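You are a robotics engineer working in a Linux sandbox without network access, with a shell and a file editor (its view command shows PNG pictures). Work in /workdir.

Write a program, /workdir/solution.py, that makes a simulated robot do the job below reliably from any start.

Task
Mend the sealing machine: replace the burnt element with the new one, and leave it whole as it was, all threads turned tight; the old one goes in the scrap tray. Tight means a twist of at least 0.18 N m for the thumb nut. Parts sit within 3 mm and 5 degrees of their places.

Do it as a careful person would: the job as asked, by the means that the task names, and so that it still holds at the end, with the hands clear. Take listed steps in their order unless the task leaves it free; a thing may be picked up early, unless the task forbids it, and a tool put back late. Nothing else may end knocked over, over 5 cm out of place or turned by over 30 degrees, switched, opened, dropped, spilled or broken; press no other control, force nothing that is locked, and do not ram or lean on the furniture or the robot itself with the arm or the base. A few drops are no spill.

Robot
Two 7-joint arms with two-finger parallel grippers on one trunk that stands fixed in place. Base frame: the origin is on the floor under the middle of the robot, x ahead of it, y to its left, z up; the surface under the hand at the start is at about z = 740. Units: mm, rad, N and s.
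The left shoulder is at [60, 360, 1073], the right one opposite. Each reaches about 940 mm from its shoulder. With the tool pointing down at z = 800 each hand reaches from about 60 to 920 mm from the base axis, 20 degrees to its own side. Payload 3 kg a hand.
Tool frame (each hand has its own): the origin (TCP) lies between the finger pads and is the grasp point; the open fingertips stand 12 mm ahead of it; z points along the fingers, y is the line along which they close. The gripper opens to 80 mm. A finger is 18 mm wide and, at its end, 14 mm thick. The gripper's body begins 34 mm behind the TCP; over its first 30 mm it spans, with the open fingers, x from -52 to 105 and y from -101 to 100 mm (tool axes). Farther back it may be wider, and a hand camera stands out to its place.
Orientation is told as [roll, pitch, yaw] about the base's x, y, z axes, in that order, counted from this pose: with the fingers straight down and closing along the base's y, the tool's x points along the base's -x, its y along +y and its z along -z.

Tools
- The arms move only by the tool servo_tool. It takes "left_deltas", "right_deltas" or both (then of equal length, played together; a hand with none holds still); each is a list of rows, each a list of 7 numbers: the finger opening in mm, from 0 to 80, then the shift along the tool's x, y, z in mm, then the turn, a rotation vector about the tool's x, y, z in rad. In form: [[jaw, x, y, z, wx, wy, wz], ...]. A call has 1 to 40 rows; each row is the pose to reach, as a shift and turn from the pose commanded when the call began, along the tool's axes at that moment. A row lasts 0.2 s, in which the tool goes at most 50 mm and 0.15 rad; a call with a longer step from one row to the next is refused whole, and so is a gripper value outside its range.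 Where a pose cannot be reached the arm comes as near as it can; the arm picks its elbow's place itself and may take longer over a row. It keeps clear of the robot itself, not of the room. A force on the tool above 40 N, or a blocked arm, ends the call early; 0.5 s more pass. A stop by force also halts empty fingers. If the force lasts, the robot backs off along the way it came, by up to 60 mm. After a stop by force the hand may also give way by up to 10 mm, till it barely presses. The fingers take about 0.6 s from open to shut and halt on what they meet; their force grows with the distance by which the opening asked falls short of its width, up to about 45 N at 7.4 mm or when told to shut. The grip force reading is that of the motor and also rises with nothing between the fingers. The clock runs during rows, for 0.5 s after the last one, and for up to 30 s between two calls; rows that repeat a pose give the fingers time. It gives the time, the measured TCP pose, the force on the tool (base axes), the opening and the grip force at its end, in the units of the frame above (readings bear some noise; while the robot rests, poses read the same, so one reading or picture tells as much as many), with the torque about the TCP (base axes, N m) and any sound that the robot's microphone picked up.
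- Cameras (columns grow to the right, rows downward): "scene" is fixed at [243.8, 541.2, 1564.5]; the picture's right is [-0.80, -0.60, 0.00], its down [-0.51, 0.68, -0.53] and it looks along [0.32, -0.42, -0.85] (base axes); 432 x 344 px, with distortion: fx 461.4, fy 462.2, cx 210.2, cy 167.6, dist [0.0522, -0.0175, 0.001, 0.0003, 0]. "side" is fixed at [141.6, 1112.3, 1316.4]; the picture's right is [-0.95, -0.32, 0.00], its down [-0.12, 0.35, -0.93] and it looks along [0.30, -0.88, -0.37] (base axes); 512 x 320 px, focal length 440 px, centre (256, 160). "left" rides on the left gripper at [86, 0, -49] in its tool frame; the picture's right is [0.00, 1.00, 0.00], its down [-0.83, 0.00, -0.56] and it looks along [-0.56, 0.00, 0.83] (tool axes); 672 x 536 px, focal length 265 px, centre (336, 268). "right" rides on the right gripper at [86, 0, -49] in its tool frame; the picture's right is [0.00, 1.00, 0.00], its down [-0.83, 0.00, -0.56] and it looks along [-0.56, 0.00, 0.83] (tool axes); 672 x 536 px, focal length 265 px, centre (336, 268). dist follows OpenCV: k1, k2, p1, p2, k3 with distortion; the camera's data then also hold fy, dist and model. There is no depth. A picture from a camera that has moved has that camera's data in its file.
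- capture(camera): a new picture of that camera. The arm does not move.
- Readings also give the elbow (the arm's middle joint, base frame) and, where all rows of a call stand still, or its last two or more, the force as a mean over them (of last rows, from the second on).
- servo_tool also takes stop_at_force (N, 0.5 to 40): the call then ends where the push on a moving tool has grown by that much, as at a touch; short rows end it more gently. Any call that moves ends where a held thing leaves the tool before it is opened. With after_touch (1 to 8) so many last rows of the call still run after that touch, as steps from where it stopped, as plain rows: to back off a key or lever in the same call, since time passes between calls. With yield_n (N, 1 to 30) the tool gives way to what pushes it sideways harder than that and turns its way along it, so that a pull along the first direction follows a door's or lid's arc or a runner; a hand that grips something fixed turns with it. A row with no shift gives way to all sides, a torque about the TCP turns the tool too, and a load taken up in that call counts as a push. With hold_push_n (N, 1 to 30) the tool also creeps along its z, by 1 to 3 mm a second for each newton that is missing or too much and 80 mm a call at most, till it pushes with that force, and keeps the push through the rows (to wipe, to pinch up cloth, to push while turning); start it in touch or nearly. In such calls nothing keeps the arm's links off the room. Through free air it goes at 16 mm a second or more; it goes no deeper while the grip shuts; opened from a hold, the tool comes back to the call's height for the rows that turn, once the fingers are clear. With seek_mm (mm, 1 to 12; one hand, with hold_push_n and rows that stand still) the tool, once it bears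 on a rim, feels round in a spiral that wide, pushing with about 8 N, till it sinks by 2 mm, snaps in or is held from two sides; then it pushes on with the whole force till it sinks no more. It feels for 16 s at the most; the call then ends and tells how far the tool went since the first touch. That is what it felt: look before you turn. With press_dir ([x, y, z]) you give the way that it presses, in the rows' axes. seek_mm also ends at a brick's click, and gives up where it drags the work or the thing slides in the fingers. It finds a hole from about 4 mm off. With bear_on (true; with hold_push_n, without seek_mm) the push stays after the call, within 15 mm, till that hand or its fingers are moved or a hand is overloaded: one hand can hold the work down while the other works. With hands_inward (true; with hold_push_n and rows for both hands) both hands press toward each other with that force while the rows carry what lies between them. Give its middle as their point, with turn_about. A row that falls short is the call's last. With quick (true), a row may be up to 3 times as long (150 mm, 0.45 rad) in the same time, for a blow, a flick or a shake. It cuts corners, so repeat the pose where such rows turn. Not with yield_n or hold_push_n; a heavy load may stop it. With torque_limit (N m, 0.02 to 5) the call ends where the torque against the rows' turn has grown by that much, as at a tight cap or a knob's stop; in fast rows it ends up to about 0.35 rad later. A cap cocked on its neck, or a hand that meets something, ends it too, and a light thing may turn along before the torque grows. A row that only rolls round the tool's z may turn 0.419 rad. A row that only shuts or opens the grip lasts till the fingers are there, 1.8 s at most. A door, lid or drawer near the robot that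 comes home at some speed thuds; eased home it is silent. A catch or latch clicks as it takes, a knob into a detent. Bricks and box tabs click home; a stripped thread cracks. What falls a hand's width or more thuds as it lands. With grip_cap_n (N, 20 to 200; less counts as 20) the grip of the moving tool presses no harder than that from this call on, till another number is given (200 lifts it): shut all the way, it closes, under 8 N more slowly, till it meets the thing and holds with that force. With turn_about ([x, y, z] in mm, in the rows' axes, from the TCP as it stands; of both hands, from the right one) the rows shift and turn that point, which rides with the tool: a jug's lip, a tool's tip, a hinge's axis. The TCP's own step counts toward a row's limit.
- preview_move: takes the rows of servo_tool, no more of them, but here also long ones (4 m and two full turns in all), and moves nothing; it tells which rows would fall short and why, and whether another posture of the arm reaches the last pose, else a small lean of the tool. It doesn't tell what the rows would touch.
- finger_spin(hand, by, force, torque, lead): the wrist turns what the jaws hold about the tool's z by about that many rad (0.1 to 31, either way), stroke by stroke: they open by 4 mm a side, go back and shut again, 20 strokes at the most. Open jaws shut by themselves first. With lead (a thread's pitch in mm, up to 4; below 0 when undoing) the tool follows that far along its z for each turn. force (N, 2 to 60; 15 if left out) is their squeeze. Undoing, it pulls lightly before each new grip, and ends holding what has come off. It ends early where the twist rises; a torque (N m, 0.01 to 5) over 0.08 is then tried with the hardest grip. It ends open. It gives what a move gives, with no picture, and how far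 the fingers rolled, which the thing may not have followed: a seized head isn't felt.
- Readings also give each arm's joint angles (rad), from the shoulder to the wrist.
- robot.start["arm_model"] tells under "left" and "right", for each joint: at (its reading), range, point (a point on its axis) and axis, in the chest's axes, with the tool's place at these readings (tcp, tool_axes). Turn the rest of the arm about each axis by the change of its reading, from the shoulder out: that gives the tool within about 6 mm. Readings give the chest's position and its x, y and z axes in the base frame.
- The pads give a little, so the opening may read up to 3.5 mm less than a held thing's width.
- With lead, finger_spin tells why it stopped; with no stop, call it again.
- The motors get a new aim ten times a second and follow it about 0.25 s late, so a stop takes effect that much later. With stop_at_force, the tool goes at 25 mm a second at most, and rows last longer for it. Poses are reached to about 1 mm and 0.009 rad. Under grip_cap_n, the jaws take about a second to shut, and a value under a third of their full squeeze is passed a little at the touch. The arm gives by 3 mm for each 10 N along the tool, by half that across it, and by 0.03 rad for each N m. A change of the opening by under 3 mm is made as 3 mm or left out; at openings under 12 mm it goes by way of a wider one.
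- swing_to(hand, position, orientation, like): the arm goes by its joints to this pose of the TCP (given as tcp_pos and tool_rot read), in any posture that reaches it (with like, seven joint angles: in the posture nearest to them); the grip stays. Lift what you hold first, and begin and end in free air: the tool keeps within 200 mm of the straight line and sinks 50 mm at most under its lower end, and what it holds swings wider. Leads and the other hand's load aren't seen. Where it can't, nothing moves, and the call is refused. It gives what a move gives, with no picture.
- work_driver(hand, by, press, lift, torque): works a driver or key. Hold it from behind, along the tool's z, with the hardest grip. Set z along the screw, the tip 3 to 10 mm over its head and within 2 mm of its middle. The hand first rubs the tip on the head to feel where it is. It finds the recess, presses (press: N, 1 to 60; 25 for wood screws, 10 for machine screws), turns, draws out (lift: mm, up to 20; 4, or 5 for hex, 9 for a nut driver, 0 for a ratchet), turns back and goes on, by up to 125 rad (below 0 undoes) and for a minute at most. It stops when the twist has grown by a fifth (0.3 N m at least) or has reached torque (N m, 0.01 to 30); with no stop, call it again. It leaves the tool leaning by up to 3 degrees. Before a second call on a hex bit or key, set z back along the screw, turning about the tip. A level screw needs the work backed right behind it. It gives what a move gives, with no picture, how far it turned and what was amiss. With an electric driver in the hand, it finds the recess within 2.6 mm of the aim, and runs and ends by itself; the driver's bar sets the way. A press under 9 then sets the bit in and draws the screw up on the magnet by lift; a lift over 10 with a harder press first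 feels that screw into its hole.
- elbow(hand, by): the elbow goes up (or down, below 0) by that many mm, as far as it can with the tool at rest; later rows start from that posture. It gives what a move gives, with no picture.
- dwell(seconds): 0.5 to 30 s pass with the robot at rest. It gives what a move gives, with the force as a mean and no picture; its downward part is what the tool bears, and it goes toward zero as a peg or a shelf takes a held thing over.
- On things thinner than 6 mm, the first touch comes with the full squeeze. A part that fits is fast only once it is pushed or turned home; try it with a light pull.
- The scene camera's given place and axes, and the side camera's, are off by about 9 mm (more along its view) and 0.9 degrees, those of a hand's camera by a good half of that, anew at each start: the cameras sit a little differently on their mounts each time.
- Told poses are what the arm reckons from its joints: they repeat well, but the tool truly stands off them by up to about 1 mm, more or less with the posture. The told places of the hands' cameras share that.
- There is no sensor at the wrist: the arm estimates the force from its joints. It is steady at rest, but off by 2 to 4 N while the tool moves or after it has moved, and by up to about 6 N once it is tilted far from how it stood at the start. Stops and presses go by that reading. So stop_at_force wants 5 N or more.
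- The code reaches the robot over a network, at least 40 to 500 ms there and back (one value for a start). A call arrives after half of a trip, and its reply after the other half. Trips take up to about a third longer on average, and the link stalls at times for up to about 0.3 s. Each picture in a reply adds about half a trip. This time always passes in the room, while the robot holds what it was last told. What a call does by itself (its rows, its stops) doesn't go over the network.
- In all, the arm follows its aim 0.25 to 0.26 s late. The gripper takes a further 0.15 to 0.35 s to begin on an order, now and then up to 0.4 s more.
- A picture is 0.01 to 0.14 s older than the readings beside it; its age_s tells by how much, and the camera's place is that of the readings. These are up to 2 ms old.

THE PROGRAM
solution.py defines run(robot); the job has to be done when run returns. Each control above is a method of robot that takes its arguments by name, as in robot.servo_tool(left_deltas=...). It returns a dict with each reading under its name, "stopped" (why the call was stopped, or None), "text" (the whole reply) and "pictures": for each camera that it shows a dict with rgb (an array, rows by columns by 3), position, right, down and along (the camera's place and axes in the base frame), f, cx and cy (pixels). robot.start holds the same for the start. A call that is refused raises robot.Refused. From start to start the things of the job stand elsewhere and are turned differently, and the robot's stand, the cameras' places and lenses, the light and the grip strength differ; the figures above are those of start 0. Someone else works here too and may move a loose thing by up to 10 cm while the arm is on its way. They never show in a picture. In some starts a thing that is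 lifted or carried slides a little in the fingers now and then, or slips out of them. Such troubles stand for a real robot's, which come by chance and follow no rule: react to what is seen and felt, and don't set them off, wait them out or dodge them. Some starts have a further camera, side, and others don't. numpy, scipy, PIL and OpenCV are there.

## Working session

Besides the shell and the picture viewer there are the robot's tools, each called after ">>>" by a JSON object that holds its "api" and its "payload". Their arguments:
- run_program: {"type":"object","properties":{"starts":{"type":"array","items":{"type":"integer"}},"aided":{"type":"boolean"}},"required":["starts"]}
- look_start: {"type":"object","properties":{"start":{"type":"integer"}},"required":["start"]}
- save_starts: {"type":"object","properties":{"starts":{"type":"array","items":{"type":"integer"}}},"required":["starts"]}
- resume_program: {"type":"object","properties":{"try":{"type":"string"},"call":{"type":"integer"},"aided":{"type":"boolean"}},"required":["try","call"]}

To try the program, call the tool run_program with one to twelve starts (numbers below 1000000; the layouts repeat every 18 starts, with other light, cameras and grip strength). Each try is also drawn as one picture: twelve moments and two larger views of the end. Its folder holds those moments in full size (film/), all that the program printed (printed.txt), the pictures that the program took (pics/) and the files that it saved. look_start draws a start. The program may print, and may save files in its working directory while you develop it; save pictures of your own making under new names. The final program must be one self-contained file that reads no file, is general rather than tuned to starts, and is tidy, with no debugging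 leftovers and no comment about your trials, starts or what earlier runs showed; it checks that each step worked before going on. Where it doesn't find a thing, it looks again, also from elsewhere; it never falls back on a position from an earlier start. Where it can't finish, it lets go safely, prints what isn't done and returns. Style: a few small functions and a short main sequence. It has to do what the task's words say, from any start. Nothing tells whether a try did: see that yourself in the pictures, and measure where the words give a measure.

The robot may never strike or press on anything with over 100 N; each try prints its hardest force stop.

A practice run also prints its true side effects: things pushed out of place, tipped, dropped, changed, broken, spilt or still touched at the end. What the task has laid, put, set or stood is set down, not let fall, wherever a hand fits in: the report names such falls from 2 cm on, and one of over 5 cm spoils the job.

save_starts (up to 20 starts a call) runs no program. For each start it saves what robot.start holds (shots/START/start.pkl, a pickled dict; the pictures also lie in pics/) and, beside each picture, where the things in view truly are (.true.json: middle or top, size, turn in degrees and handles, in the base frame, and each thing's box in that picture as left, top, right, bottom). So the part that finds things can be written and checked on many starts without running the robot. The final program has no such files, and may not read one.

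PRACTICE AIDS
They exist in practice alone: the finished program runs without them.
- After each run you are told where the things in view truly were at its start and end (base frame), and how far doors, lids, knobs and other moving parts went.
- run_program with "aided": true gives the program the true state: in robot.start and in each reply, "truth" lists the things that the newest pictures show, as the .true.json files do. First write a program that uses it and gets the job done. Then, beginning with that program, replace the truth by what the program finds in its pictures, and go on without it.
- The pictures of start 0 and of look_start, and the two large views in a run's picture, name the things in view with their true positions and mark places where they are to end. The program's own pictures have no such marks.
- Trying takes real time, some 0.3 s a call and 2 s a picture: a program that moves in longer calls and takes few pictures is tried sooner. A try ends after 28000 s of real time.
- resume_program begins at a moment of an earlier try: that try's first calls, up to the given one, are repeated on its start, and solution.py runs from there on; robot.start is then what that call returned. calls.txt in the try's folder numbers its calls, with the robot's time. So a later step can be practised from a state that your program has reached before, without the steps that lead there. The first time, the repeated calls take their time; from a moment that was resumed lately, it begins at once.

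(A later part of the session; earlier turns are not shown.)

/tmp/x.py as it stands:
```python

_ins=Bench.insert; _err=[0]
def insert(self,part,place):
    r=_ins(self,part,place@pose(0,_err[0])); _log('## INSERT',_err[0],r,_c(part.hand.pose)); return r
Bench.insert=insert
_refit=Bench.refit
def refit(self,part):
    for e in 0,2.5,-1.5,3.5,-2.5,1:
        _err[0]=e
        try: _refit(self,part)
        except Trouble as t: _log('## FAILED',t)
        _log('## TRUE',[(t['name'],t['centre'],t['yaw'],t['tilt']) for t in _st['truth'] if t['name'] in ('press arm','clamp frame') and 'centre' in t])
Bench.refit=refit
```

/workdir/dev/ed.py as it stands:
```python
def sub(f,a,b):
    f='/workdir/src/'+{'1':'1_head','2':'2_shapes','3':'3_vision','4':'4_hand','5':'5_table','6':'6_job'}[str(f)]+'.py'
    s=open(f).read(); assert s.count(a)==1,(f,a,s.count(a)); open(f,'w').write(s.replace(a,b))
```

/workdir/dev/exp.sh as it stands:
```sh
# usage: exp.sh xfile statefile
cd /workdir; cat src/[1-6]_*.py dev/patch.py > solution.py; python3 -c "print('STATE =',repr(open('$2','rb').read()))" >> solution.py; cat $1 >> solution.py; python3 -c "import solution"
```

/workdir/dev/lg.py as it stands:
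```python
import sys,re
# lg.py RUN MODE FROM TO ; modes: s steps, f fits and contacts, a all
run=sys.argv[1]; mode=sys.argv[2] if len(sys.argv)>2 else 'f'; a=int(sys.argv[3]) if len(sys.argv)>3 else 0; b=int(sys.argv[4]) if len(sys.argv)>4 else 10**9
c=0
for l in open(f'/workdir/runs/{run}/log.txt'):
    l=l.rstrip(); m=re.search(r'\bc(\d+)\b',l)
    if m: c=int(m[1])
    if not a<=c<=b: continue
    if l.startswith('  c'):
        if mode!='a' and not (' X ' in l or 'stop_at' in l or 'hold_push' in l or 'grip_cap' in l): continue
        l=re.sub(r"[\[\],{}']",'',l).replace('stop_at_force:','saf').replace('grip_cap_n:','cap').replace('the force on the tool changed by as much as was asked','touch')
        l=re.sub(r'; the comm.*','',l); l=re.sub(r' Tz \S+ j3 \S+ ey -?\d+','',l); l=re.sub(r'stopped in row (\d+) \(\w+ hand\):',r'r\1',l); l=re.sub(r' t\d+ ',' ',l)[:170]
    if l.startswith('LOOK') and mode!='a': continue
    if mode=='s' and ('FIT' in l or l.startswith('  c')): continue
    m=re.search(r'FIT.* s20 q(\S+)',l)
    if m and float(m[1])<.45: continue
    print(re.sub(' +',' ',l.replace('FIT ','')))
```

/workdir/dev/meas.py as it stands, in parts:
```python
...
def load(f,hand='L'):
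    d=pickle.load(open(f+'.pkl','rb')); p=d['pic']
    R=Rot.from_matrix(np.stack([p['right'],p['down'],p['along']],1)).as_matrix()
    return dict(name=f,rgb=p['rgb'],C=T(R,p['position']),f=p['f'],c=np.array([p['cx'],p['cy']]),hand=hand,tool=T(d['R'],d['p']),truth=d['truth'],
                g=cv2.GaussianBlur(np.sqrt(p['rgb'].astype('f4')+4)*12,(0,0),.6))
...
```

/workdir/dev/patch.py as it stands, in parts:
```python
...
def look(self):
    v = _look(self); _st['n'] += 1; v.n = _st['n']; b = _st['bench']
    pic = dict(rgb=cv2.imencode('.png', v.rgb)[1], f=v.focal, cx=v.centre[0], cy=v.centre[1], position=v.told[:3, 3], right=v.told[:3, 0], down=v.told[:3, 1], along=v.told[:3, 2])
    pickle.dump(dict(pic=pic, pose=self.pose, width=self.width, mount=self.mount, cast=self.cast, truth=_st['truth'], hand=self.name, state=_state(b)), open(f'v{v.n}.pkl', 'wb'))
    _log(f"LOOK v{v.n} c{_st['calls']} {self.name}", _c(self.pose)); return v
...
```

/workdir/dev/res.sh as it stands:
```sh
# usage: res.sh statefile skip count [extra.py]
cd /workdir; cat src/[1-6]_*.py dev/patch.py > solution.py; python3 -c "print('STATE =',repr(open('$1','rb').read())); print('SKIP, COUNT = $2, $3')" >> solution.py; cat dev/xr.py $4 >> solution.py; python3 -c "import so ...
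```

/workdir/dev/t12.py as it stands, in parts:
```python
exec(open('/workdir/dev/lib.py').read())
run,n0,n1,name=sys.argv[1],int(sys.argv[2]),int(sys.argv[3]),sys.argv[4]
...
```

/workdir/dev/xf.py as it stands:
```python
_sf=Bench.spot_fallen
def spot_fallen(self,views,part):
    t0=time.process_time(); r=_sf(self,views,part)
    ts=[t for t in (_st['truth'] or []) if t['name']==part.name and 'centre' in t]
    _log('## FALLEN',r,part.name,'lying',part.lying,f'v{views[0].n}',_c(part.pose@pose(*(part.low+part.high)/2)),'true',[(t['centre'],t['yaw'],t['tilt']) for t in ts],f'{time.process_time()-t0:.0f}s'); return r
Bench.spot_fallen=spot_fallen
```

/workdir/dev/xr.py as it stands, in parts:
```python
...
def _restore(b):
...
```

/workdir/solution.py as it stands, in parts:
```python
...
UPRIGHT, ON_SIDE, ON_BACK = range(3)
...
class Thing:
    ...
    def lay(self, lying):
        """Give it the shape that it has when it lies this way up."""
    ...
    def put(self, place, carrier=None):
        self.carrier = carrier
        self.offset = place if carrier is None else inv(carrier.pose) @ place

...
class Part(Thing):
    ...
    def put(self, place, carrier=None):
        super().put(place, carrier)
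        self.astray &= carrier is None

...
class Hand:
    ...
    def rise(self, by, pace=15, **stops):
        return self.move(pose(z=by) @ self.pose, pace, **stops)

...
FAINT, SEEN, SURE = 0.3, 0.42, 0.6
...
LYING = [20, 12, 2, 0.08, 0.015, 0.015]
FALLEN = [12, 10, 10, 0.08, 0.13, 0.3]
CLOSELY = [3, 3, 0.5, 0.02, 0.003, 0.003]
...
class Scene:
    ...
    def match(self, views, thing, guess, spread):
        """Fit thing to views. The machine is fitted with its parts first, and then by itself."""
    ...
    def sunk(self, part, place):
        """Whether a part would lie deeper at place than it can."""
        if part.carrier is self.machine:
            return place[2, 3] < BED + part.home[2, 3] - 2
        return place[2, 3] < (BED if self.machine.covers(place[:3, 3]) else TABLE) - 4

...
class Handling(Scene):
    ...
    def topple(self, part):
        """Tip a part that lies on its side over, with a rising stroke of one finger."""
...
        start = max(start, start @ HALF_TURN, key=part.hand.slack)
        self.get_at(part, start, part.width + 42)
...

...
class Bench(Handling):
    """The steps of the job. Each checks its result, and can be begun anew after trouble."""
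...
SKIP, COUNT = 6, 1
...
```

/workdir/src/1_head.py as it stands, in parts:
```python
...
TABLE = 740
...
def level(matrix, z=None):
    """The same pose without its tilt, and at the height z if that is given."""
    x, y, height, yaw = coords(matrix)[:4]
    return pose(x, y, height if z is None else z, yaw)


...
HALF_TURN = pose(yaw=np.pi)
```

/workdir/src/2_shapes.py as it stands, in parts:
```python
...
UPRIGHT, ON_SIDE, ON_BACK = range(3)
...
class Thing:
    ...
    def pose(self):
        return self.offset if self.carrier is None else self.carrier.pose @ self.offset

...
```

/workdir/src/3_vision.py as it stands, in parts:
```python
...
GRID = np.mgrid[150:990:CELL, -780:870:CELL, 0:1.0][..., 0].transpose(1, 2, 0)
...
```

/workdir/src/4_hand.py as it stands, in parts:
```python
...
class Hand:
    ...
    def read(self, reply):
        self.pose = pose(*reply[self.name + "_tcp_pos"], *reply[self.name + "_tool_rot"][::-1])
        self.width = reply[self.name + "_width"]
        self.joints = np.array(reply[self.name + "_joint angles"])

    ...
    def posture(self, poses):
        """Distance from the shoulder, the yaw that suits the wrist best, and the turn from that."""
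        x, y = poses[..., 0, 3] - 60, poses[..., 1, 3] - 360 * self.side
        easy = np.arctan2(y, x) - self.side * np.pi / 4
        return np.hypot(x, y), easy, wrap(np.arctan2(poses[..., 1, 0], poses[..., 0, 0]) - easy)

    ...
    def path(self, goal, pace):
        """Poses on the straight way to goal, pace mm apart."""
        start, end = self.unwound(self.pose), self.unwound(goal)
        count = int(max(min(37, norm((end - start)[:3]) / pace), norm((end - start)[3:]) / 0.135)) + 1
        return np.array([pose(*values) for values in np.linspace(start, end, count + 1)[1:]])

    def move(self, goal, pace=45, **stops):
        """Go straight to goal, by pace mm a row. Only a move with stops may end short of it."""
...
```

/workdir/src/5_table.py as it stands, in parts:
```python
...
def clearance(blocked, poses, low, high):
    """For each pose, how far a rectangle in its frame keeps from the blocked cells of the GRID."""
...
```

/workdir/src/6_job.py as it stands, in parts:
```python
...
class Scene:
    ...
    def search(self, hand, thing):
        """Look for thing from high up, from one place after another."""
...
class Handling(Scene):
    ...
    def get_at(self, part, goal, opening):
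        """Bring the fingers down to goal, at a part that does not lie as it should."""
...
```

```bash
cd /workdir; python3 - <<'E'
import sys; sys.path.insert(0,'/workdir/dev')
from ed import sub
sub(6,'''        """Tip a part that lies on its side over, with a rising stroke of one finger."""
        start = level(part.pose) @ pose(0, 14, part.high[2] + 1)
        start = max(start, start @ HALF_TURN, key=part.hand.slack)
        self.get_at(part, start, part.width + 42)
        part.hand.move(pose(*level(part.pose)[:3, :3] @ [0, 22, 14]) @ start, 1, stop_at_force=15)
''','''        """Tip a part that lies on its side over, with a gently rising stroke of one finger."""
        hand, (_, _, top) = part.hand, part.high
        way = level(part.pose, TABLE + 12) @ [pose(0, 9, 0.55 * top), pose(0, 41, 1.1 * top)]
        start, end = max(way, way @ HALF_TURN, key=lambda way: -abs(hand.posture(way[0])[2]))
        self.get_at(part, start, part.width + 26)
        hand.move(end, 1, stop_at_force=15)
''')
E
ls runs/041_start53/s*.pkl | sort -V | head -4; cat >> dev/xq.py <<'E'
_p=persist
def persist(action,*a,**k): return _p(action,*a,tries=TRIES)
E
echo "TRIES=2" > /tmp/x.py; cat dev/xq.py dev/xf.py >> /tmp/x.py;  sh dev/res.sh runs/037_start53/s313.pkl 6 1 /tmp/x.py && echo ok
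```

```text
runs/041_start53/s4.pkl
runs/041_start53/s51.pkl
runs/041_start53/s100.pkl
runs/041_start53/s149.pkl
ok
```

>>> {"api": "resume_program", "payload": {"try": "037_start53", "call": 313, "aided": true}}

```text
start 53: the program ran to its end; ended at 977 s after 93 calls; force stops 0; side effects: mend element on the floor; picture: runs/042_start53/film.png
truly, at the start (base frame, mm): sealing machine middle [469.0, -8.0, 795.0], turned -101.0 degrees; new element middle [479.0, 366.0, 760.0], turned -13.0 degrees; tape cover middle [479.0, 10.0, 804.0], turned -101.0 degrees; clamp frame middle [479.0, 10.0, 805.0], turned -101.0 degrees; press arm middle [477.0, -2.0, 834.0], turned -101.0 degrees; thumb nut middle [502.0, 125.0, 809.0], turned -101.0 degrees; thumb nut middle [456.0, -104.0, 809.0], turned -101.0 degrees; burnt element middle [479.0, 10.0, 802.0], turned -101.0 degrees; scrap tray top [548.0, -251.0, 744.0], turned 90.0 degrees; scrap tray middle [548.0, -251.0, 752.0], turned -90.0 degrees; leaflet middle [810.0, 45.0, 873.0], turned -74.0 degrees; spares rest middle [479.0, 366.0, 748.0], turned -103.0 degrees
truly, at the end (base frame, mm): sealing machine middle [469.0, -8.0, 795.0], turned -102.0 degrees; new element middle [248.0, 655.0, 4.0], turned -112.0 degrees; tape cover middle [666.0, 340.0, 746.0], turned -63.0 degrees; clamp frame middle [436.0, 592.0, 745.0], turned -86.0 degrees; press arm middle [606.0, -399.0, 763.0], turned -178.0 degrees; thumb nut middle [454.0, 281.0, 746.0], turned 83.0 degrees; thumb nut middle [626.0, -145.0, 746.0], turned -18.0 degrees; burnt element middle [549.0, -252.0, 748.0], turned 180.0 degrees; scrap tray top [548.0, -251.0, 744.0], turned 90.0 degrees; spares rest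 middle [479.0, 366.0, 748.0], turned -103.0 degrees; scrap tray middle [548.0, -251.0, 752.0], turned -90.0 degrees
Trying again: the new element may not be upright yet.
Stopped: the new element does not come up. Not done: refit the new element, refit the tape cover, refit the clamp frame, refit the thumb nut, refit the thumb nut, tighten the thumb nut, tighten the thumb nut, refit the press arm.
```

```bash
cd /workdir; python3 dev/lg.py 042_start53 a 28 100 | grep -v -- '->' | cut -c1-150 | grep -v '^ v.* s20' | grep -v 'LOOK' | sed -n '1,12p;20,90p'; grep -n "" runs/042_start53/calls.txt | tail -8 | cut -c1-200
```

```text
 v6 new element s2 q0.39 at 449.4 211.5 884.5 | 2506 2 2 d 0.1 -0.3 -0.7 | -2 8 0
== set_down new element c28 t795 cpu13
 c29 l n12 371.8 651.1 899.6 -1.548 0.047 0.054 w 8.3 F 0.6 -1.2 -0.4
 c30 l swing 371.9 651.2 900.1 j3 -0.063 ey 404
 v7 new element s2 q0.76 at 371.6 651.5 885.9 | 1591 0 -2 d 0.0 0.0 0.2 | 2 -0 -0
 c32 l n27 saf 10 369.9 649.7 775.6 -1.548 0.047 0.054 w 8.3 F 0.7 -2.4 -0.3
 v8 new element s2 q0.64 at 369.9 650.4 762.2 | 1590 -6 -2 d 0.1 -0.0 0.5 | -1 -6 -0
 c34 l n4 saf 10 371.0 650.2 769.5 -1.548 0.047 0.054 w 8.3 F 0.7 -1.0 -0.9
 c35 l n3 369.8 650.9 769.4 -1.548 0.047 0.054 w 8.3 F 1.7 -1.4 -0.3
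 c36 l n3 369.7 650.8 769.3 -1.548 0.047 0.054 w 8.3 F 1.7 -1.5 -0.3
 c37 l n26 saf 6 369.7 649.8 756.2 -1.543 0.037 0.052 w 8.3 F -1.8 -3.2 0.5 X r16 touch
 c38 l n2 cap 20 369.7 649.7 756.2 -1.543 0.043 0.049 w 18.2 F -1.8 -2.4 -1.0
 c46 l swing 370.3 638.8 900.6 j3 -0.093 ey 402
 v9 new element s3 q0.65 at 370.8 651.2 740.0 | 1591 -0 -0 d 0.5 -0.6 0.0 | -0 -0 -0
 v9 new element s3 q0.65 at 370.8 651.2 740.1 | 1591 -0 -0 d 0.0 -0.0 0.0 | -0 -0 -0
== topple new element c47 t836 cpu14
 c48 l n10 457.5 299.2 899.1 1.588 0.001 0.0 w 18.2 F -0.4 -1.6 -0.6
 c49 l swing 457.5 299.2 899.3 j3 0.099 ey 349
 c50 l n26 458.2 299.9 900.0 -1.553 -0.002 -0.002 w 18.2 F -0.4 -2.7 -1.7
 c51 l n11 360.1 651.1 900.5 -1.548 0.0 -0.002 w 18.2 F 1.2 -3.7 -0.4
 c52 l swing 360.2 651.0 900.6 j3 -0.017 ey 403
 c53 l n3 361.7 651.2 880.0 -1.548 0.001 -0.002 w 34.2 F 0.4 -2.4 -1.3
 c54 l n5 362.3 650.4 822.0 -1.548 0.001 -0.002 w 34.2 F 1.1 -2.1 0.4
 c55 l n23 saf 8 362.2 651.4 760.1 -1.557 0.004 0.005 w 34.2 F 0.5 -1.6 -1.0
 c56 l n36 saf 15 329.4 650.6 769.2 -1.548 -0.007 0.002 w 34.2 F -1.8 -1.6 -0.5 X heard: thud thud
!! TROUBLE park the new element may not be upright yet
!! TROUBLE refit the new element may not be upright yet
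== refit new element c56 t868 cpu14
== park new element c56 t868 cpu14
 c57 l n11 329.8 650.2 899.7 -1.548 -0.007 0.002 w 34.2 F 1.2 -2.4 -2.0
 c58 l n11 458.2 299.8 899.5 -1.548 -0.007 0.002 w 34.2 F -0.1 -2.2 -0.4
 c59 l swing 458.0 300.2 899.3 j3 0.042 ey 351
 c60 l swing 385.7 339.4 1110.6 j3 0.026 ey 363
 c61 l n2 cap 200 385.9 339.3 1110.4 0.0 -0.002 0.002 w 79.5 F 0.9 -2.2 -1.1
== look_round new element c62 t880 cpu14
 c63 l swing 458.3 299.6 900.6 j3 0.047 ey 351
 c64 l n11 351.2 656.3 950.5 -0.25 -0.002 0.003 w 79.5 F 2.6 -1.1 -0.4
 c65 l swing 351.2 656.0 950.7 j3 -0.019 ey 373
 c67 l n11 457.4 300.1 899.7 -0.248 -0.005 0.005 w 79.5 F -1.1 -1.7 -1.4
 c68 l swing 457.4 299.6 900.0 j3 0.098 ey 349
 c69 l n10 457.7 300.9 900.5 0.756 0.0 -0.002 w 79.5 F -1.4 -3.0 0.7
 c70 l n10 356.8 637.7 949.4 0.752 0.0 0.0 w 79.5 F 0.5 -2.0 -1.0
 c71 l swing 356.4 638.2 949.3 j3 -0.024 ey 368
 c73 l n10 457.9 299.0 899.4 0.752 0.0 0.0 w 79.5 F -0.5 -1.6 -0.7
 c74 l swing 458.2 298.6 899.3 j3 0.033 ey 351
 c75 l n10 457.5 300.3 900.3 1.756 -0.002 -0.002 w 79.5 F 0.0 -2.1 -0.7
 c76 l n10 374.8 632.2 949.8 1.754 -0.002 0.0 w 79.5 F -0.8 -2.8 -0.4
 c77 l swing 374.4 632.4 950.5 j3 -0.019 ey 373
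 v11 new element s3 q0.31 at 413.9 589.2 738.3 | -1498 -1 3 d -0.0 0.0 -0.1 | -0 -0 0
## FALLEN True new element lying 1 v11 413.9 589.2 745.9 | -1498 -1 3 true [([248.0, 655.0, 4.0], -112.0, 180)] 218s
== take new element c78 t907 cpu233
== retrieve new element c78 t907 cpu233
 c79 l n10 457.8 299.2 898.9 1.754 -0.002 -0.002 w 79.5 F 0.2 -1.9 0.2
 c80 l swing 458.2 299.4 899.1 j3 0.01 ey 352
 c81 l n27 457.9 299.5 900.0 -1.499 -0.003 0.0 w 79.5 F 1.2 -0.8 -1.4
 c82 l n9 412.7 589.4 900.7 -1.494 0.003 0.005 w 79.5 F -0.4 -2.0 -0.2
 c83 l swing 413.2 589.7 901.2 j3 -0.094 ey 396
 c84 l n3 413.1 588.7 879.7 -1.494 0.002 0.003 w 29.1 F 0.0 -2.8 -0.6
 c85 l n5 413.5 589.2 821.8 -1.503 0.002 0.003 w 29.1 F 0.0 -0.9 -0.2
 c86 l n24 saf 8 413.9 589.0 757.3 -1.494 -0.007 0.005 w 29.1 F 0.8 -1.6 0.5
 c87 l n2 cap 20 413.8 588.9 757.2 -1.494 -0.008 0.005 w 1.9 F 0.8 -1.8 0.7
 c88 l n2 cap 200 413.8 588.9 757.2 -1.494 -0.008 0.005 w 14.1 F 0.8 -1.6 0.6
!! TROUBLE retrieve the new element does not come up
!! TROUBLE take the new element does not come up
!! TROUBLE park the new element does not come up
!! TROUBLE refit the new element does not come up
 c89 l n12 414.1 588.8 899.5 -1.494 -0.008 0.005 w 14.1 F 1.0 -2.7 -1.0
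 c90 l n9 457.0 299.5 899.6 -1.494 -0.008 0.005 w 14.1 F 1.0 -1.8 -0.3
 c91 l swing 457.0 299.5 899.9 j3 0.002 ey 353
 c92 l swing 385.6 340.3 1110.2 j3 0.021 ey 364
 c93 l n2 cap 200 385.8 340.2 1110.1 0.003 0.002 -0.004 w 79.7 F 1.0 -2.4 -1.3
END 977.5 93 233.849630901
399:399 962.1 s servo_tool
400:400 964.9 s servo_tool
401:401 966.1 s servo_tool
402:402 969.1 s servo_tool
403:403 971.5 s servo_tool
404:404 973.0 s swing_to
405:405 975.7 s swing_to
406:406 977.5 s servo_tool
```

View /workdir/runs/042_start53/film.png

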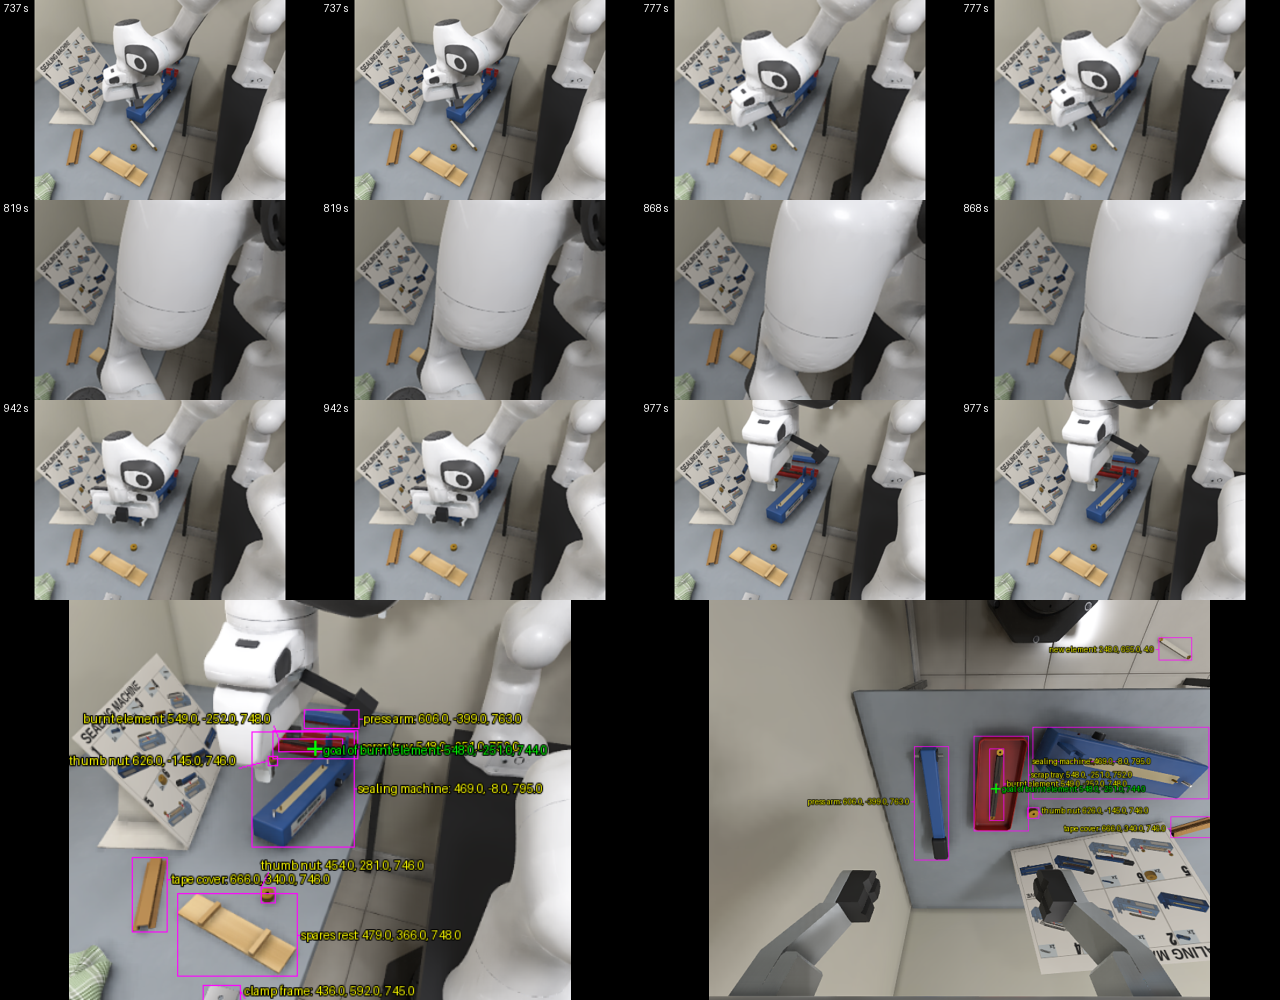

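```bash
cd /workdir; cat dev/exp.sh; python3 - <<'E'
import sys; sys.path.insert(0,'/workdir/dev')
from ed import sub
sub(6,'''                odds = 0.1 * (spread is LYING) - 0.03 * (lying != UPRIGHT) - self.sunk(part, place)
                yield quality + odds, place, lying
''','''                doubt = 0.1 * (spread is FALLEN) + 0.02 * (lying != UPRIGHT) + self.sunk(part, place)
                yield quality - doubt, place, lying
''')
sub(6,'''            if best[0] < SURE + 0.1:
''','''            if best[0] < SURE:
''')
sub(6,'''        quality, place, lying = best
        part.lay(lying if quality > SEEN else UPRIGHT)
        if quality > SEEN:
            part.put(self.match(views, part, place, CLOSELY)[0])
        return quality > SEEN
''','''        part.lay(best[2])
        place, quality = self.match(views, part, best[1], CLOSELY)
        if quality > SEEN:
            part.put(place)
        else:
            part.lay(UPRIGHT)
        return quality > SEEN
''')
E
cat > dev/ex2.sh <<'E'
# usage: ex2.sh viewfile script.py : restore the state of that view, then call experiment(bench)
cd /workdir; cat src/[1-6]_*.py dev/patch.py > solution.py
python3 -c "import pickle; print('STATE =',repr(pickle.dumps(pickle.load(open('$1','rb'))['state']))); print('SKIP, COUNT = 0, 99')" >> solution.py
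sed 's/^    if any(p.astray for p in b.parts):/    if False:/' dev/xr.py >> solution.py; cat dev/xf.py $2 >> solution.py
cat >> solution.py <<'F'
def tell(name, hand):
    hand.look(); print([(t['centre'], t['yaw'], t['tilt']) for t in _st['truth'] if t['name'] == name and 'centre' in t])
def _run(robot):
    b = Bench(robot); _restore(b); experiment(b)
F
python3 -c "import solution"
E
cat > /tmp/x.py <<'E'
def experiment(b):
    p=b.new; h=p.hand; p.put(pose(544.3,245.2,740.3,-2.606))
    b.topple(p); h.rise(100); tell(p.name,h)
E
sh dev/ex2.sh runs/041_start53/v9.pkl /tmp/x.py && echo ok; sed -n '354,358p' runs/041_start53/calls.txt
```

```text
# usage: exp.sh xfile statefile
cd /workdir; cat src/[1-6]_*.py dev/patch.py > solution.py; python3 -c "print('STATE =',repr(open('$2','rb').read()))" >> solution.py; cat $1 >> solution.py; python3 -c "import solution"
ok
354 832.4 s swing_to
355 834.0 s servo_tool
356 834.1 s capture
357 838.3 s servo_tool
358 844.1 s servo_tool
```

>>> {"api": "resume_program", "payload": {"try": "041_start53", "call": 356, "aided": true}}

```text
start 53: the program ran to its end; ended at 863 s after 10 calls; force stops 0; side effects: none; picture: runs/043_start53/film.png
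truly, at the start (base frame, mm): sealing machine middle [469.0, -8.0, 795.0], turned -101.0 degrees; new element middle [479.0, 366.0, 760.0], turned -13.0 degrees; tape cover middle [479.0, 10.0, 804.0], turned -101.0 degrees; clamp frame middle [479.0, 10.0, 805.0], turned -101.0 degrees; press arm middle [477.0, -2.0, 834.0], turned -101.0 degrees; thumb nut middle [502.0, 125.0, 809.0], turned -101.0 degrees; thumb nut middle [456.0, -104.0, 809.0], turned -101.0 degrees; burnt element middle [479.0, 10.0, 802.0], turned -101.0 degrees; scrap tray top [548.0, -251.0, 744.0], turned 90.0 degrees; scrap tray middle [548.0, -251.0, 752.0], turned -90.0 degrees; leaflet middle [810.0, 45.0, 873.0], turned -74.0 degrees; spares rest middle [479.0, 366.0, 748.0], turned -103.0 degrees
truly, at the end (base frame, mm): sealing machine middle [469.0, -8.0, 795.0], turned -102.0 degrees; new element middle [559.0, 221.0, 744.0], turned 30.0 degrees; tape cover middle [666.0, 340.0, 746.0], turned -63.0 degrees; clamp frame middle [433.0, 592.0, 745.0], turned -86.0 degrees; press arm middle [606.0, -399.0, 763.0], turned -178.0 degrees; thumb nut middle [454.0, 281.0, 746.0], turned 83.0 degrees; thumb nut middle [626.0, -145.0, 746.0], turned -18.0 degrees; burnt element middle [549.0, -252.0, 748.0], turned 180.0 degrees; scrap tray top [548.0, -251.0, 744.0], turned 90.0 degrees; spares rest middle [479.0, 366.0, 748.0], turned -103.0 degrees; leaflet middle [810.0, 45.0, 873.0], turned -74.0 degrees; scrap tray middle [548.0, -251.0, 752.0], turned -90.0 degrees; tea towel middle [674.0, 620.0, 763.0], its own corners [[736.0, 722.0, 774.0], [622.0, 703.0, 741.0], [667.0, 573.0, 798.0], [770.0, 556.0, 745.0]], 26% lying open
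[([559.0, 221.0, 744.0], 30.0, 0)]
```

```bash
cd /workdir; python3 - <<'E'
import sys; sys.path.insert(0,'/workdir/dev')
from ed import sub
sub(5,'''        room = np.min([*rooms, clearance(taken, places, part.low, part.high) - 10], 0)
''','''        outline = part.low, part.high + [0, 60 * (part.lying == ON_SIDE), 0]
        room = np.min([*rooms, clearance(taken, places, *outline) - 10], 0)
''')
sub(5,'''        cost -= 0.15 * rooms[0].clip(None, 100)
''','''        cost -= 0.15 * rooms[0].clip(None, 100)
        cost -= 0.4 * clearance(GRID[..., 0] < self.edge, places, *outline).clip(None, 60)
''')
E
sed -n '/def free_place/,$p' src/5_table.py; sh dev/res.sh runs/037_start46/s636.pkl 13 1 dev/xf.py && echo ok
```

```text
    def free_place(self, part):
        """A pose on the bare table at which part can be laid down and picked up again."""
        hand, taken = part.hand, ~self.bare
        for thing in self.things:
            taken |= thing.covers(GRID) & (thing is not part)
        draws = RANDOM.uniform([250, 120, TABLE, -np.pi], [820, 760, TABLE, np.pi], (15000, 4))
        places = np.array([pose(*draw) for draw in draws * [1, hand.side, 1, 1]])
        grips, holds = places @ part.grip, places @ part.hold()
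        on_the_way = grips.copy()
        on_the_way[:, :3, 3] = 0.7 * grips[:, :3, 3] + 0.3 * hand.front + [0, 0, CARRY]
        rooms = [self.room(hand, poses) for poses in (grips, holds, on_the_way, places @ part.stand)]
        outline = part.low, part.high + [0, 60 * (part.lying == ON_SIDE), 0]
        room = np.min([*rooms, clearance(taken, places, *outline) - 10], 0)
        way = norm(places[:, :2, 3] - hand.front[:2], axis=1)
        turn = np.abs(hand.posture(places)[2]) + norm((places - part.pose)[:, :2, 0], axis=1)
        again = sum(norm((places - place)[:, :2, 3], axis=1) < 50 for place in self.tried)
        cost = 0.04 * way + 2 * turn + 200 * hand.strain(holds) + 10 * again
        cost -= 0.15 * rooms[0].clip(None, 100)
        cost -= 0.4 * clearance(GRID[..., 0] < self.edge, places, *outline).clip(None, 60)
        if part.lying == ON_BACK:
            cost -= 3 * self.room_to_turn(part, places).max(0).clip(None, 15)
        if room.max() < -8:
            raise Trouble(f"there is no room for the {part.name}")
        self.tried.append(places[np.argmax(np.clip(room, None, 28) + 4 * np.clip(room, None, 0) - cost)])
        return self.tried[-1]
ok
```

>>> {"api": "resume_program", "payload": {"try": "037_start46", "call": 636, "aided": true}}

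```text
start 46: the program ran to its end; ended at 1854 s after 142 calls; force stops 0; side effects: none; picture: runs/044_start46/film.png
truly, at the start (base frame, mm): sealing machine middle [664.0, 33.0, 795.0], turned -102.0 degrees; new element middle [522.0, 291.0, 760.0], turned -25.0 degrees; tape cover middle [674.0, 51.0, 804.0], turned -102.0 degrees; clamp frame middle [674.0, 51.0, 805.0], turned -102.0 degrees; press arm middle [672.0, 38.0, 834.0], turned -102.0 degrees; thumb nut middle [698.0, 166.0, 809.0], turned -102.0 degrees; thumb nut middle [651.0, -64.0, 809.0], turned -102.0 degrees; burnt element middle [674.0, 51.0, 802.0], turned -102.0 degrees; scrap tray top [583.0, -291.0, 744.0], turned 107.0 degrees; scrap tray middle [583.0, -291.0, 752.0], turned -73.0 degrees; spares rest middle [522.0, 291.0, 748.0], turned -115.0 degrees; leaflet middle [874.0, 84.0, 873.0], turned -88.0 degrees
truly, at the end (base frame, mm): sealing machine middle [663.0, 33.0, 795.0], turned -102.0 degrees; new element middle [674.0, 51.0, 802.0], turned -102.0 degrees; tape cover middle [675.0, 54.0, 804.0], turned -102.0 degrees; clamp frame middle [674.0, 52.0, 805.0], turned -102.0 degrees; press arm middle [671.0, 38.0, 834.0], turned -101.0 degrees; thumb nut middle [697.0, 166.0, 809.0], turned 54.0 degrees; thumb nut middle [650.0, -63.0, 808.0], turned -103.0 degrees; burnt element middle [583.0, -291.0, 748.0], turned -163.0 degrees; scrap tray top [583.0, -291.0, 744.0], turned 107.0 degrees; spares rest middle [522.0, 291.0, 748.0], turned -115.0 degrees; scrap tray middle [583.0, -291.0, 752.0], turned -73.0 degrees
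Trying again: the press arm may not be upright yet.
```

```bash
cd /workdir; python3 dev/lg.py 044_start46 f | grep -A16 turn_over | grep '^ c' | cut -c1-120 | head -16; cat > dev/fin.py <<'E'
import sys,glob,pickle,os,re,numpy as np
for d in sorted(glob.glob('/workdir/runs/'+sys.argv[1])):
    n=1; T=[]
    while os.path.exists(f'{d}/v{n}.pkl'): T.append(pickle.load(open(f'{d}/v{n}.pkl','rb'))['truth'] or []); n+=1
    def rel(name,Ts):
        o=[]
        for ts in Ts:
            m=[t for t in ts if t['name']=='sealing machine' and 'centre' in t]; p=[t for t in ts if t['name']==name and 'centre' in t]
            if m and p:
                a=np.radians(m[0]['yaw']); r=np.subtract(p[0]['centre'],m[0]['centre']); o.append([r[0]*np.cos(a)+r[1]*np.sin(a),-r[0]*np.sin(a)+r[1]*np.cos(a),r[2]])
        return np.mean(o,0) if o else np.full(3,np.nan)
    print(d.split('/')[-1],'|'.join(f"{k.split()[-1]} "+' '.join(f'{x:4.1f}' for x in rel(k,T[-8:] if k!='press arm' else T[-1:])-rel(k.replace('new','burnt') if k!='new element' else 'tape cover',T[:8])) for k in ('tape cover','clamp frame','press arm')))
E
python3 dev/fin.py '03[47]*'
```

```text
 c41 r n25 saf 8 515.7 -465.1 756.0 0.311 0.0 -0.002 w 76.0 F -2.9 -2.9 1.7
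 c42 r n2 cap 20 515.6 -465.1 756.1 0.309 0.0 -0.002 w 59.8 F -2.9 -3.0 1.6
 c43 r n7 saf 20 514.1 -464.1 799.8 0.311 -0.007 0.0 w 59.8 F -3.3 -2.7 -0.5
 c44 r n30 saf 20 515.6 -465.3 1071.0 0.311 -0.002 0.002 w 59.8 F -1.9 -2.8 -1.0
 c45 r n3 saf 20 515.6 -464.0 1071.1 0.311 0.007 -0.004 w 59.8 F -2.4 -1.5 0.0
 c46 r n4 saf 20 514.9 -464.5 1062.6 0.311 -0.002 0.002 w 59.8 F -3.9 -1.7 5.9
 c47 r n11 saf 20 593.9 -439.0 1055.6 0.311 -0.002 0.0 w 59.8 F -0.2 -2.2 6.5
 c48 r n10 saf 20 666.5 -416.4 1029.9 0.311 0.0 0.004 w 59.8 F -2.6 -1.0 3.7
 c49 r n10 saf 20 728.8 -396.3 996.8 0.309 -0.002 -0.003 w 59.8 F -2.9 -3.2 1.7
 c50 r n9 saf 20 777.2 -380.7 952.1 0.309 0.002 -0.002 w 59.8 F -2.2 -2.4 3.4
 c51 r n9 saf 20 807.7 -370.2 896.8 0.311 0.002 -0.002 w 59.8 F -3.6 -2.7 -0.1
 c52 r n9 saf 20 822.3 -366.0 835.0 0.309 -0.002 0.004 w 59.8 F -0.9 -2.5 4.1
 c53 r n36 saf 6 820.4 -367.2 770.5 0.307 -0.002 0.0 w 59.8 F 0.4 -3.3 6.1
 c54 r n2 cap 200 820.1 -367.3 770.4 0.307 -0.005 0.002 w 76.0 F -2.4 -3.1 1.9
 c58 r n2 cap 200 386.0 -340.3 1110.5 -0.002 -0.005 0.002 w 79.9 F -0.4 -3.4 1.8
 c74 r n22 saf 8 665.1 -417.0 765.3 0.304 0.0 0.002 w 51.8 F -3.1 -2.6 1.7
034_start34 cover -0.7 -0.7  0.0|frame  0.0  0.0  0.0|arm -0.7 -0.7  0.0
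034_start35 cover  1.0  0.2  0.0|frame -1.2  0.8  0.0|arm -0.6 -2.2  0.0
034_start36 cover  0.8  0.1  0.0|frame  0.8  0.1  0.0|arm  1.2 -0.6  0.0
034_start37 cover  0.8  1.8  0.0|frame -0.5  1.3  0.0|arm  0.4  0.9  0.0
034_start38 cover  0.3  1.4  0.0|frame -1.1  1.7  0.0|arm 341.3 403.1 -74.0
034_start39 cover -0.2  1.0  0.0|frame -0.2  1.0  0.0|arm  0.0  0.0  0.0
034_start40 cover  0.0  1.4  0.0|frame  0.0  1.4  0.0|arm  0.7  0.7  0.0
034_start41 cover  0.7  2.1  0.0|frame -1.1  0.9  0.0|arm  1.1 -0.9  0.0
034_start42 cover  0.6  1.3  0.0|frame -1.3  0.6  0.0|arm -0.6 -1.3  0.0
034_start43 cover  0.5  1.2  0.0|frame  0.5  1.3  0.0|arm  0.9  0.4  0.0
037_start44 cover -0.2  2.2  0.0|frame -1.1  1.7  0.0|arm  0.3  1.4  0.0
037_start45 cover  0.9  0.7  0.0|frame -0.1  0.6  0.0|arm  0.9  0.9  0.0
037_start46 cover -3.4  1.3  0.0|frame -1.2  0.8  0.0|arm 461.7 165.6 -74.0
037_start47 cover -242.1 155.7 -58.0|frame -500.6 -160.5 -60.0|arm 390.2 345.8 -71.0
037_start48 cover  0.9  0.4  0.0|frame  0.0  0.0  0.0|arm 379.4 306.6 -74.0
037_start49 cover  0.3 -1.0  0.0|frame -1.3  0.1  0.0|arm -1.3 -0.2  0.0
037_start50 cover -1.9  1.1  0.0|frame -0.9  1.1  0.0|arm  0.1  2.0  0.0
037_start51 cover  0.0  0.0  0.0|frame  0.0  0.0  0.0|arm  0.0  0.0  0.0
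037_start52 cover -0.1 -0.4  0.0|frame -0.2  1.1  0.0|arm  0.6  0.6  0.0
037_start53 cover -361.8 114.0 -58.0|frame -559.8 -166.3 -60.0|arm 361.4 208.6 -71.0
```

```bash
cd /workdir; cat > dev/cov.py <<'E'
exec(open('/workdir/dev/lib.py').read())
import re,os
for d in sorted(glob.glob('/workdir/runs/'+sys.argv[1])):
    run=d.split('/')[-1]; log=open(d+'/log.txt').read()
    m=re.search(r'== refit tape cover(.*?)== refit clamp frame',log,re.S)
    if not m: continue
    out=[]
    for blk in m[1].split('-> set_down machine')[1:]:
        f=re.search(r'FIT v(\d+) tape cover s3 q(\S+) at .* d (\S+) (\S+) (\S+) \| (\S+)',blk)
        if not f: continue
        v=pickle.load(open(f'{d}/v{f[1]}.pkl','rb')); T={t['name']:t for t in v['truth'] if 'centre' in t}
        e=T.get('new element'); cv=T.get('tape cover')
        if not e or not cv: out.append(f'meas {f[3]} {f[4]} yaw {f[6]} q{f[2]}'); continue
        a=np.radians(T['sealing machine']['yaw']); r=np.subtract(cv['centre'],e['centre'])
        out.append(f"meas {f[3]} {f[4]} yaw {f[6]} q{f[2]} true {r[0]*np.cos(a)+r[1]*np.sin(a):.1f} {-r[0]*np.sin(a)+r[1]*np.cos(a):.1f}")
    print(run,' || '.join(out))
E
python3 dev/cov.py '03[47]*'; python3 dev/lg.py 037_start46 f 342 425 | grep -v -- '->' | cut -c1-140 | tail -42
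```

```text
034_start34 meas 0.2 -0.3 yaw 2 q0.87 true -0.0 0.0
034_start35 meas 1.0 0.3 yaw 2 q0.87 true 1.0 0.2
034_start36 meas 0.1 1.3 yaw 0 q0.93 true 0.9 0.5
034_start37 meas 0.5 0.3 yaw 2 q0.86 true 0.0 0.0
034_start38 meas 0.5 0.6 yaw 0 q0.88 true -0.5 0.8
034_start39 meas 0.2 -0.2 yaw 3 q0.90 true -1.0 -0.2
034_start40 meas -0.3 0.3 yaw 2 q0.84 true -0.7 0.7
034_start41 meas 1.0 1.3 yaw -1 q0.91 true 0.9 1.1
034_start42 meas 0.8 0.5 yaw 1 q0.93 true 0.9 0.3
034_start43 meas 0.6 -0.1 yaw 5 q0.88 true 0.4 -0.9
037_start44 meas -0.4 0.8 yaw -2 q0.92 true -0.5 0.8
037_start45 meas 0.7 1.5 yaw 1 q0.91 true 1.0 1.0
037_start46 meas -5.0 1.6 yaw -0 q0.95 true -5.3 0.9 || meas -0.3 -0.6 yaw -6 q0.94 true -0.8 -1.2
037_start48 meas 0.3 -0.5 yaw -7 q0.91 true -0.0 0.0
037_start49 meas 0.1 -0.5 yaw -0 q0.91 true 1.4 0.3
037_start50 meas -0.3 0.5 yaw -2 q0.94 true 0.0 0.0
037_start52 meas 2.8 1.3 yaw -0 q0.88 true 2.7 1.6 || meas 0.1 0.3 yaw -4 q0.88 true -0.0 0.0
 c362 l n2 cap 20 677.4 55.6 814.3 -1.777 -0.005 -0.005 w 20.5 F -0.5 0.1 -0.7
 c363 l n6 saf 18 677.4 55.5 817.0 -1.777 -0.004 -0.007 w 20.5 F -2.5 1.5 -0.5
== set_down tape cover c365 t843 cpu55
 v77 tape cover s2 q0.78 at 674.8 50.7 884.4 | -1776 4 8 d -0.2 0.2 -0.1 | 1 3 -0
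 c368 l n16 saf 10 674.3 51.3 833.6 -1.775 -0.005 -0.005 w 20.5 F 0.3 -0.4 -0.2
 v78 tape cover s2 q0.73 at 674.4 51.2 818.0 | -1775 0 -4 d -0.0 -0.0 0.2 | 0 -0 0
 c370 l n4 saf 10 674.4 51.4 827.7 -1.775 -0.005 -0.005 w 20.5 F 0.2 0.3 0.2
 c376 l n25 saf 6 674.1 51.4 814.4 -1.782 -0.005 0.0 w 20.5 F 0.1 0.2 1.8 X r18 touch
 c377 l n2 cap 20 674.1 51.4 814.4 -1.782 -0.005 0.0 w 30.6 F 0.3 0.3 1.2
 v79 machine s3 q0.71 at 674.6 50.7 798.3 | -1776 -0 1 d 0.2 0.0 0.3 | -0 -0 1
 v79 machine s1 q0.88 at 674.7 50.7 798.4 | -1775 0 0 d 0.0 0.1 0.1 | 0 0 -0
 v79 machine s3 q0.71 at 674.6 50.7 798.3 | -1776 -0 1 d -0.0 -0.1 0.3 | -0 -0 1
 v79 machine s1 q0.88 at 674.7 50.7 798.4 | -1775 -0 0 d 0.0 0.1 0.1 | 0 0 -0
 v79 tape cover s3 q0.94 at 674.2 51.1 798.2 | -1781 -0 -0 d -0.3 -0.6 0.2 | -6 -0 -0
== refit clamp frame c381 t866 cpu56
 c384 l n2 cap 200 386.1 339.9 1109.8 -0.003 0.0 -0.004 w 79.9 F 0.7 -1.0 0.7
 v81 machine s3 q0.76 at 674.7 51.1 798.2 | -1776 0 0 d -0.4 -0.1 0.2 | -1 0 0
 v81 machine s1 q0.88 at 674.8 51.1 798.3 | -1776 0 0 d 0.0 0.1 0.1 | 1 -0 -0
 v81 machine s3 q0.77 at 674.7 51.1 798.3 | -1776 0 1 d -0.0 -0.1 0.3 | -1 0 1
 v81 machine s1 q0.88 at 674.8 51.1 798.3 | -1776 0 0 d -0.0 0.1 0.1 | 1 0 -0
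== take clamp frame c388 t881 cpu57
 v82 clamp frame s3 q0.68 at 487.0 530.2 740.1 | -1541 -1 -0 d -0.1 -0.0 -0.0 | 0 -0 -0
 v82 clamp frame s3 q0.68 at 487.0 530.2 740.0 | -1541 -2 -0 d 0.0 0.0 -0.0 | 0 -0 -0
 v83 clamp frame s3 q0.84 at 487.0 529.4 739.8 | -1542 -3 -1 d 0.7 -0.0 -0.2 | -1 -2 -0
 c397 l n25 saf 8 486.3 557.6 753.5 -1.541 0.0 -0.004 w 68.0 F 1.7 -0.2 0.9
 v84 clamp frame s3 q0.69 at 487.1 529.6 740.5 | -1542 -1 -1 d -0.2 0.2 0.7 | 0 2 -1
 c399 l n2 cap 200 486.1 557.5 753.5 -1.541 0.0 -0.007 w 47.5 F 0.5 -0.4 0.8
 c400 l n6 saf 18 486.1 557.9 756.2 -1.541 0.002 -0.005 w 47.5 F -0.4 1.1 -0.8
== set_down clamp frame c402 t908 cpu58
 v85 clamp frame s2 q0.69 at 674.7 50.4 886.2 | -1779 -5 -3 d 0.1 0.2 0.1 | -1 -3 -2
 c410 l n14 saf 10 680.8 79.0 840.2 -1.777 0.005 0.002 w 47.5 F -0.2 1.0 -1.3
 v86 clamp frame s2 q0.67 at 675.1 51.2 827.4 | -1779 4 -2 d 0.0 0.0 -0.0 | 0 1 -2
 c412 l n4 saf 10 680.2 79.1 834.2 -1.768 0.002 0.009 w 47.5 F -0.3 0.1 -0.8
 c419 l n31 saf 6 680.3 78.5 823.6 -1.772 0.0 0.005 w 47.5 F 0.3 0.3 -0.8 X r13 touch
 c420 l n2 hold_push_n: 8 seek_mm: 3 679.2 79.6 813.0 -1.775 -0.007 -0.005 w 47.5 F 4.8 -1.6 2.5 X the left tool went since the first touch:
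 c421 l n2 cap 200 679.2 79.6 813.0 -1.775 -0.007 -0.005 w 57.6 F 1.5 0.2 -1.2
 v87 machine s3 q0.67 at 673.9 51.9 798.2 | -1770 -1 -0 d -0.6 -1.1 0.2 | 5 -1 -0
 v87 machine s1 q0.82 at 674.5 51.8 798.2 | -1773 -0 0 d -0.0 0.6 0.0 | -3 0 0
 v87 machine s3 q0.67 at 673.9 51.9 798.2 | -1770 -1 -0 d 0.0 -0.6 0.2 | 2 -1 -0
 v87 machine s1 q0.82 at 674.5 51.8 798.2 | -1773 -0 -0 d -0.0 0.6 0.0 | -2 0 0
 v87 clamp frame s3 q0.86 at 673.7 51.9 800.2 | -1772 -0 -0 d 0.0 -0.8 0.2 | 1 -0 -0
== refit thumb nut c425 t958 cpu60
```

```bash
cd /workdir; ls; ls src dev; wc -l src/*; cat dev/build.sh
```

```text
dev
m_scene.png
pics
runs
shots
solution.py
src
start0
v.png
v1.png
v2.png
dev:
P1.pkl
P2.pkl
P3.pkl
R9.pkl
base.py
build.sh
cal011.pkl
cov.py
dr.py
e1.py
e2.py
e3.py
e4.py
e5.py
e6.py
e7.py
e8.py
eb.py
ed.py
ex2.sh
exp.sh
fin.py
fit1.py
fit2.py
fit3.py
fit4.py
g1.py
ih.py
ik.py
lg.py
lib.py
meas.py
mont.py
mv.py
patch.py
raw.py
res.sh
sl.py
src_022
src_026
src_032
src_034
src_036
src_037
t1.py
t10.py
t11.py
t12.py
t2.py
t3.py
t4.py
t5.py
t6.py
t7.py
t8.py
t9.py
tb.py
util.py
x1.py
x2.py
xd.py
xf.py
xq.py
xr.py

src:
1_head.py
2_shapes.py
3_vision.py
4_hand.py
5_table.py
6_job.py
   60 src/1_head.py
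  244 src/2_shapes.py
  179 src/3_vision.py
  160 src/4_hand.py
  140 src/5_table.py
  585 src/6_job.py
 1368 total
cd /workdir; cat src/[1-6]_*.py > solution.py; [ "$1" = clean ] || cat dev/patch.py >> solution.py; python3 -c "import solution" 
```

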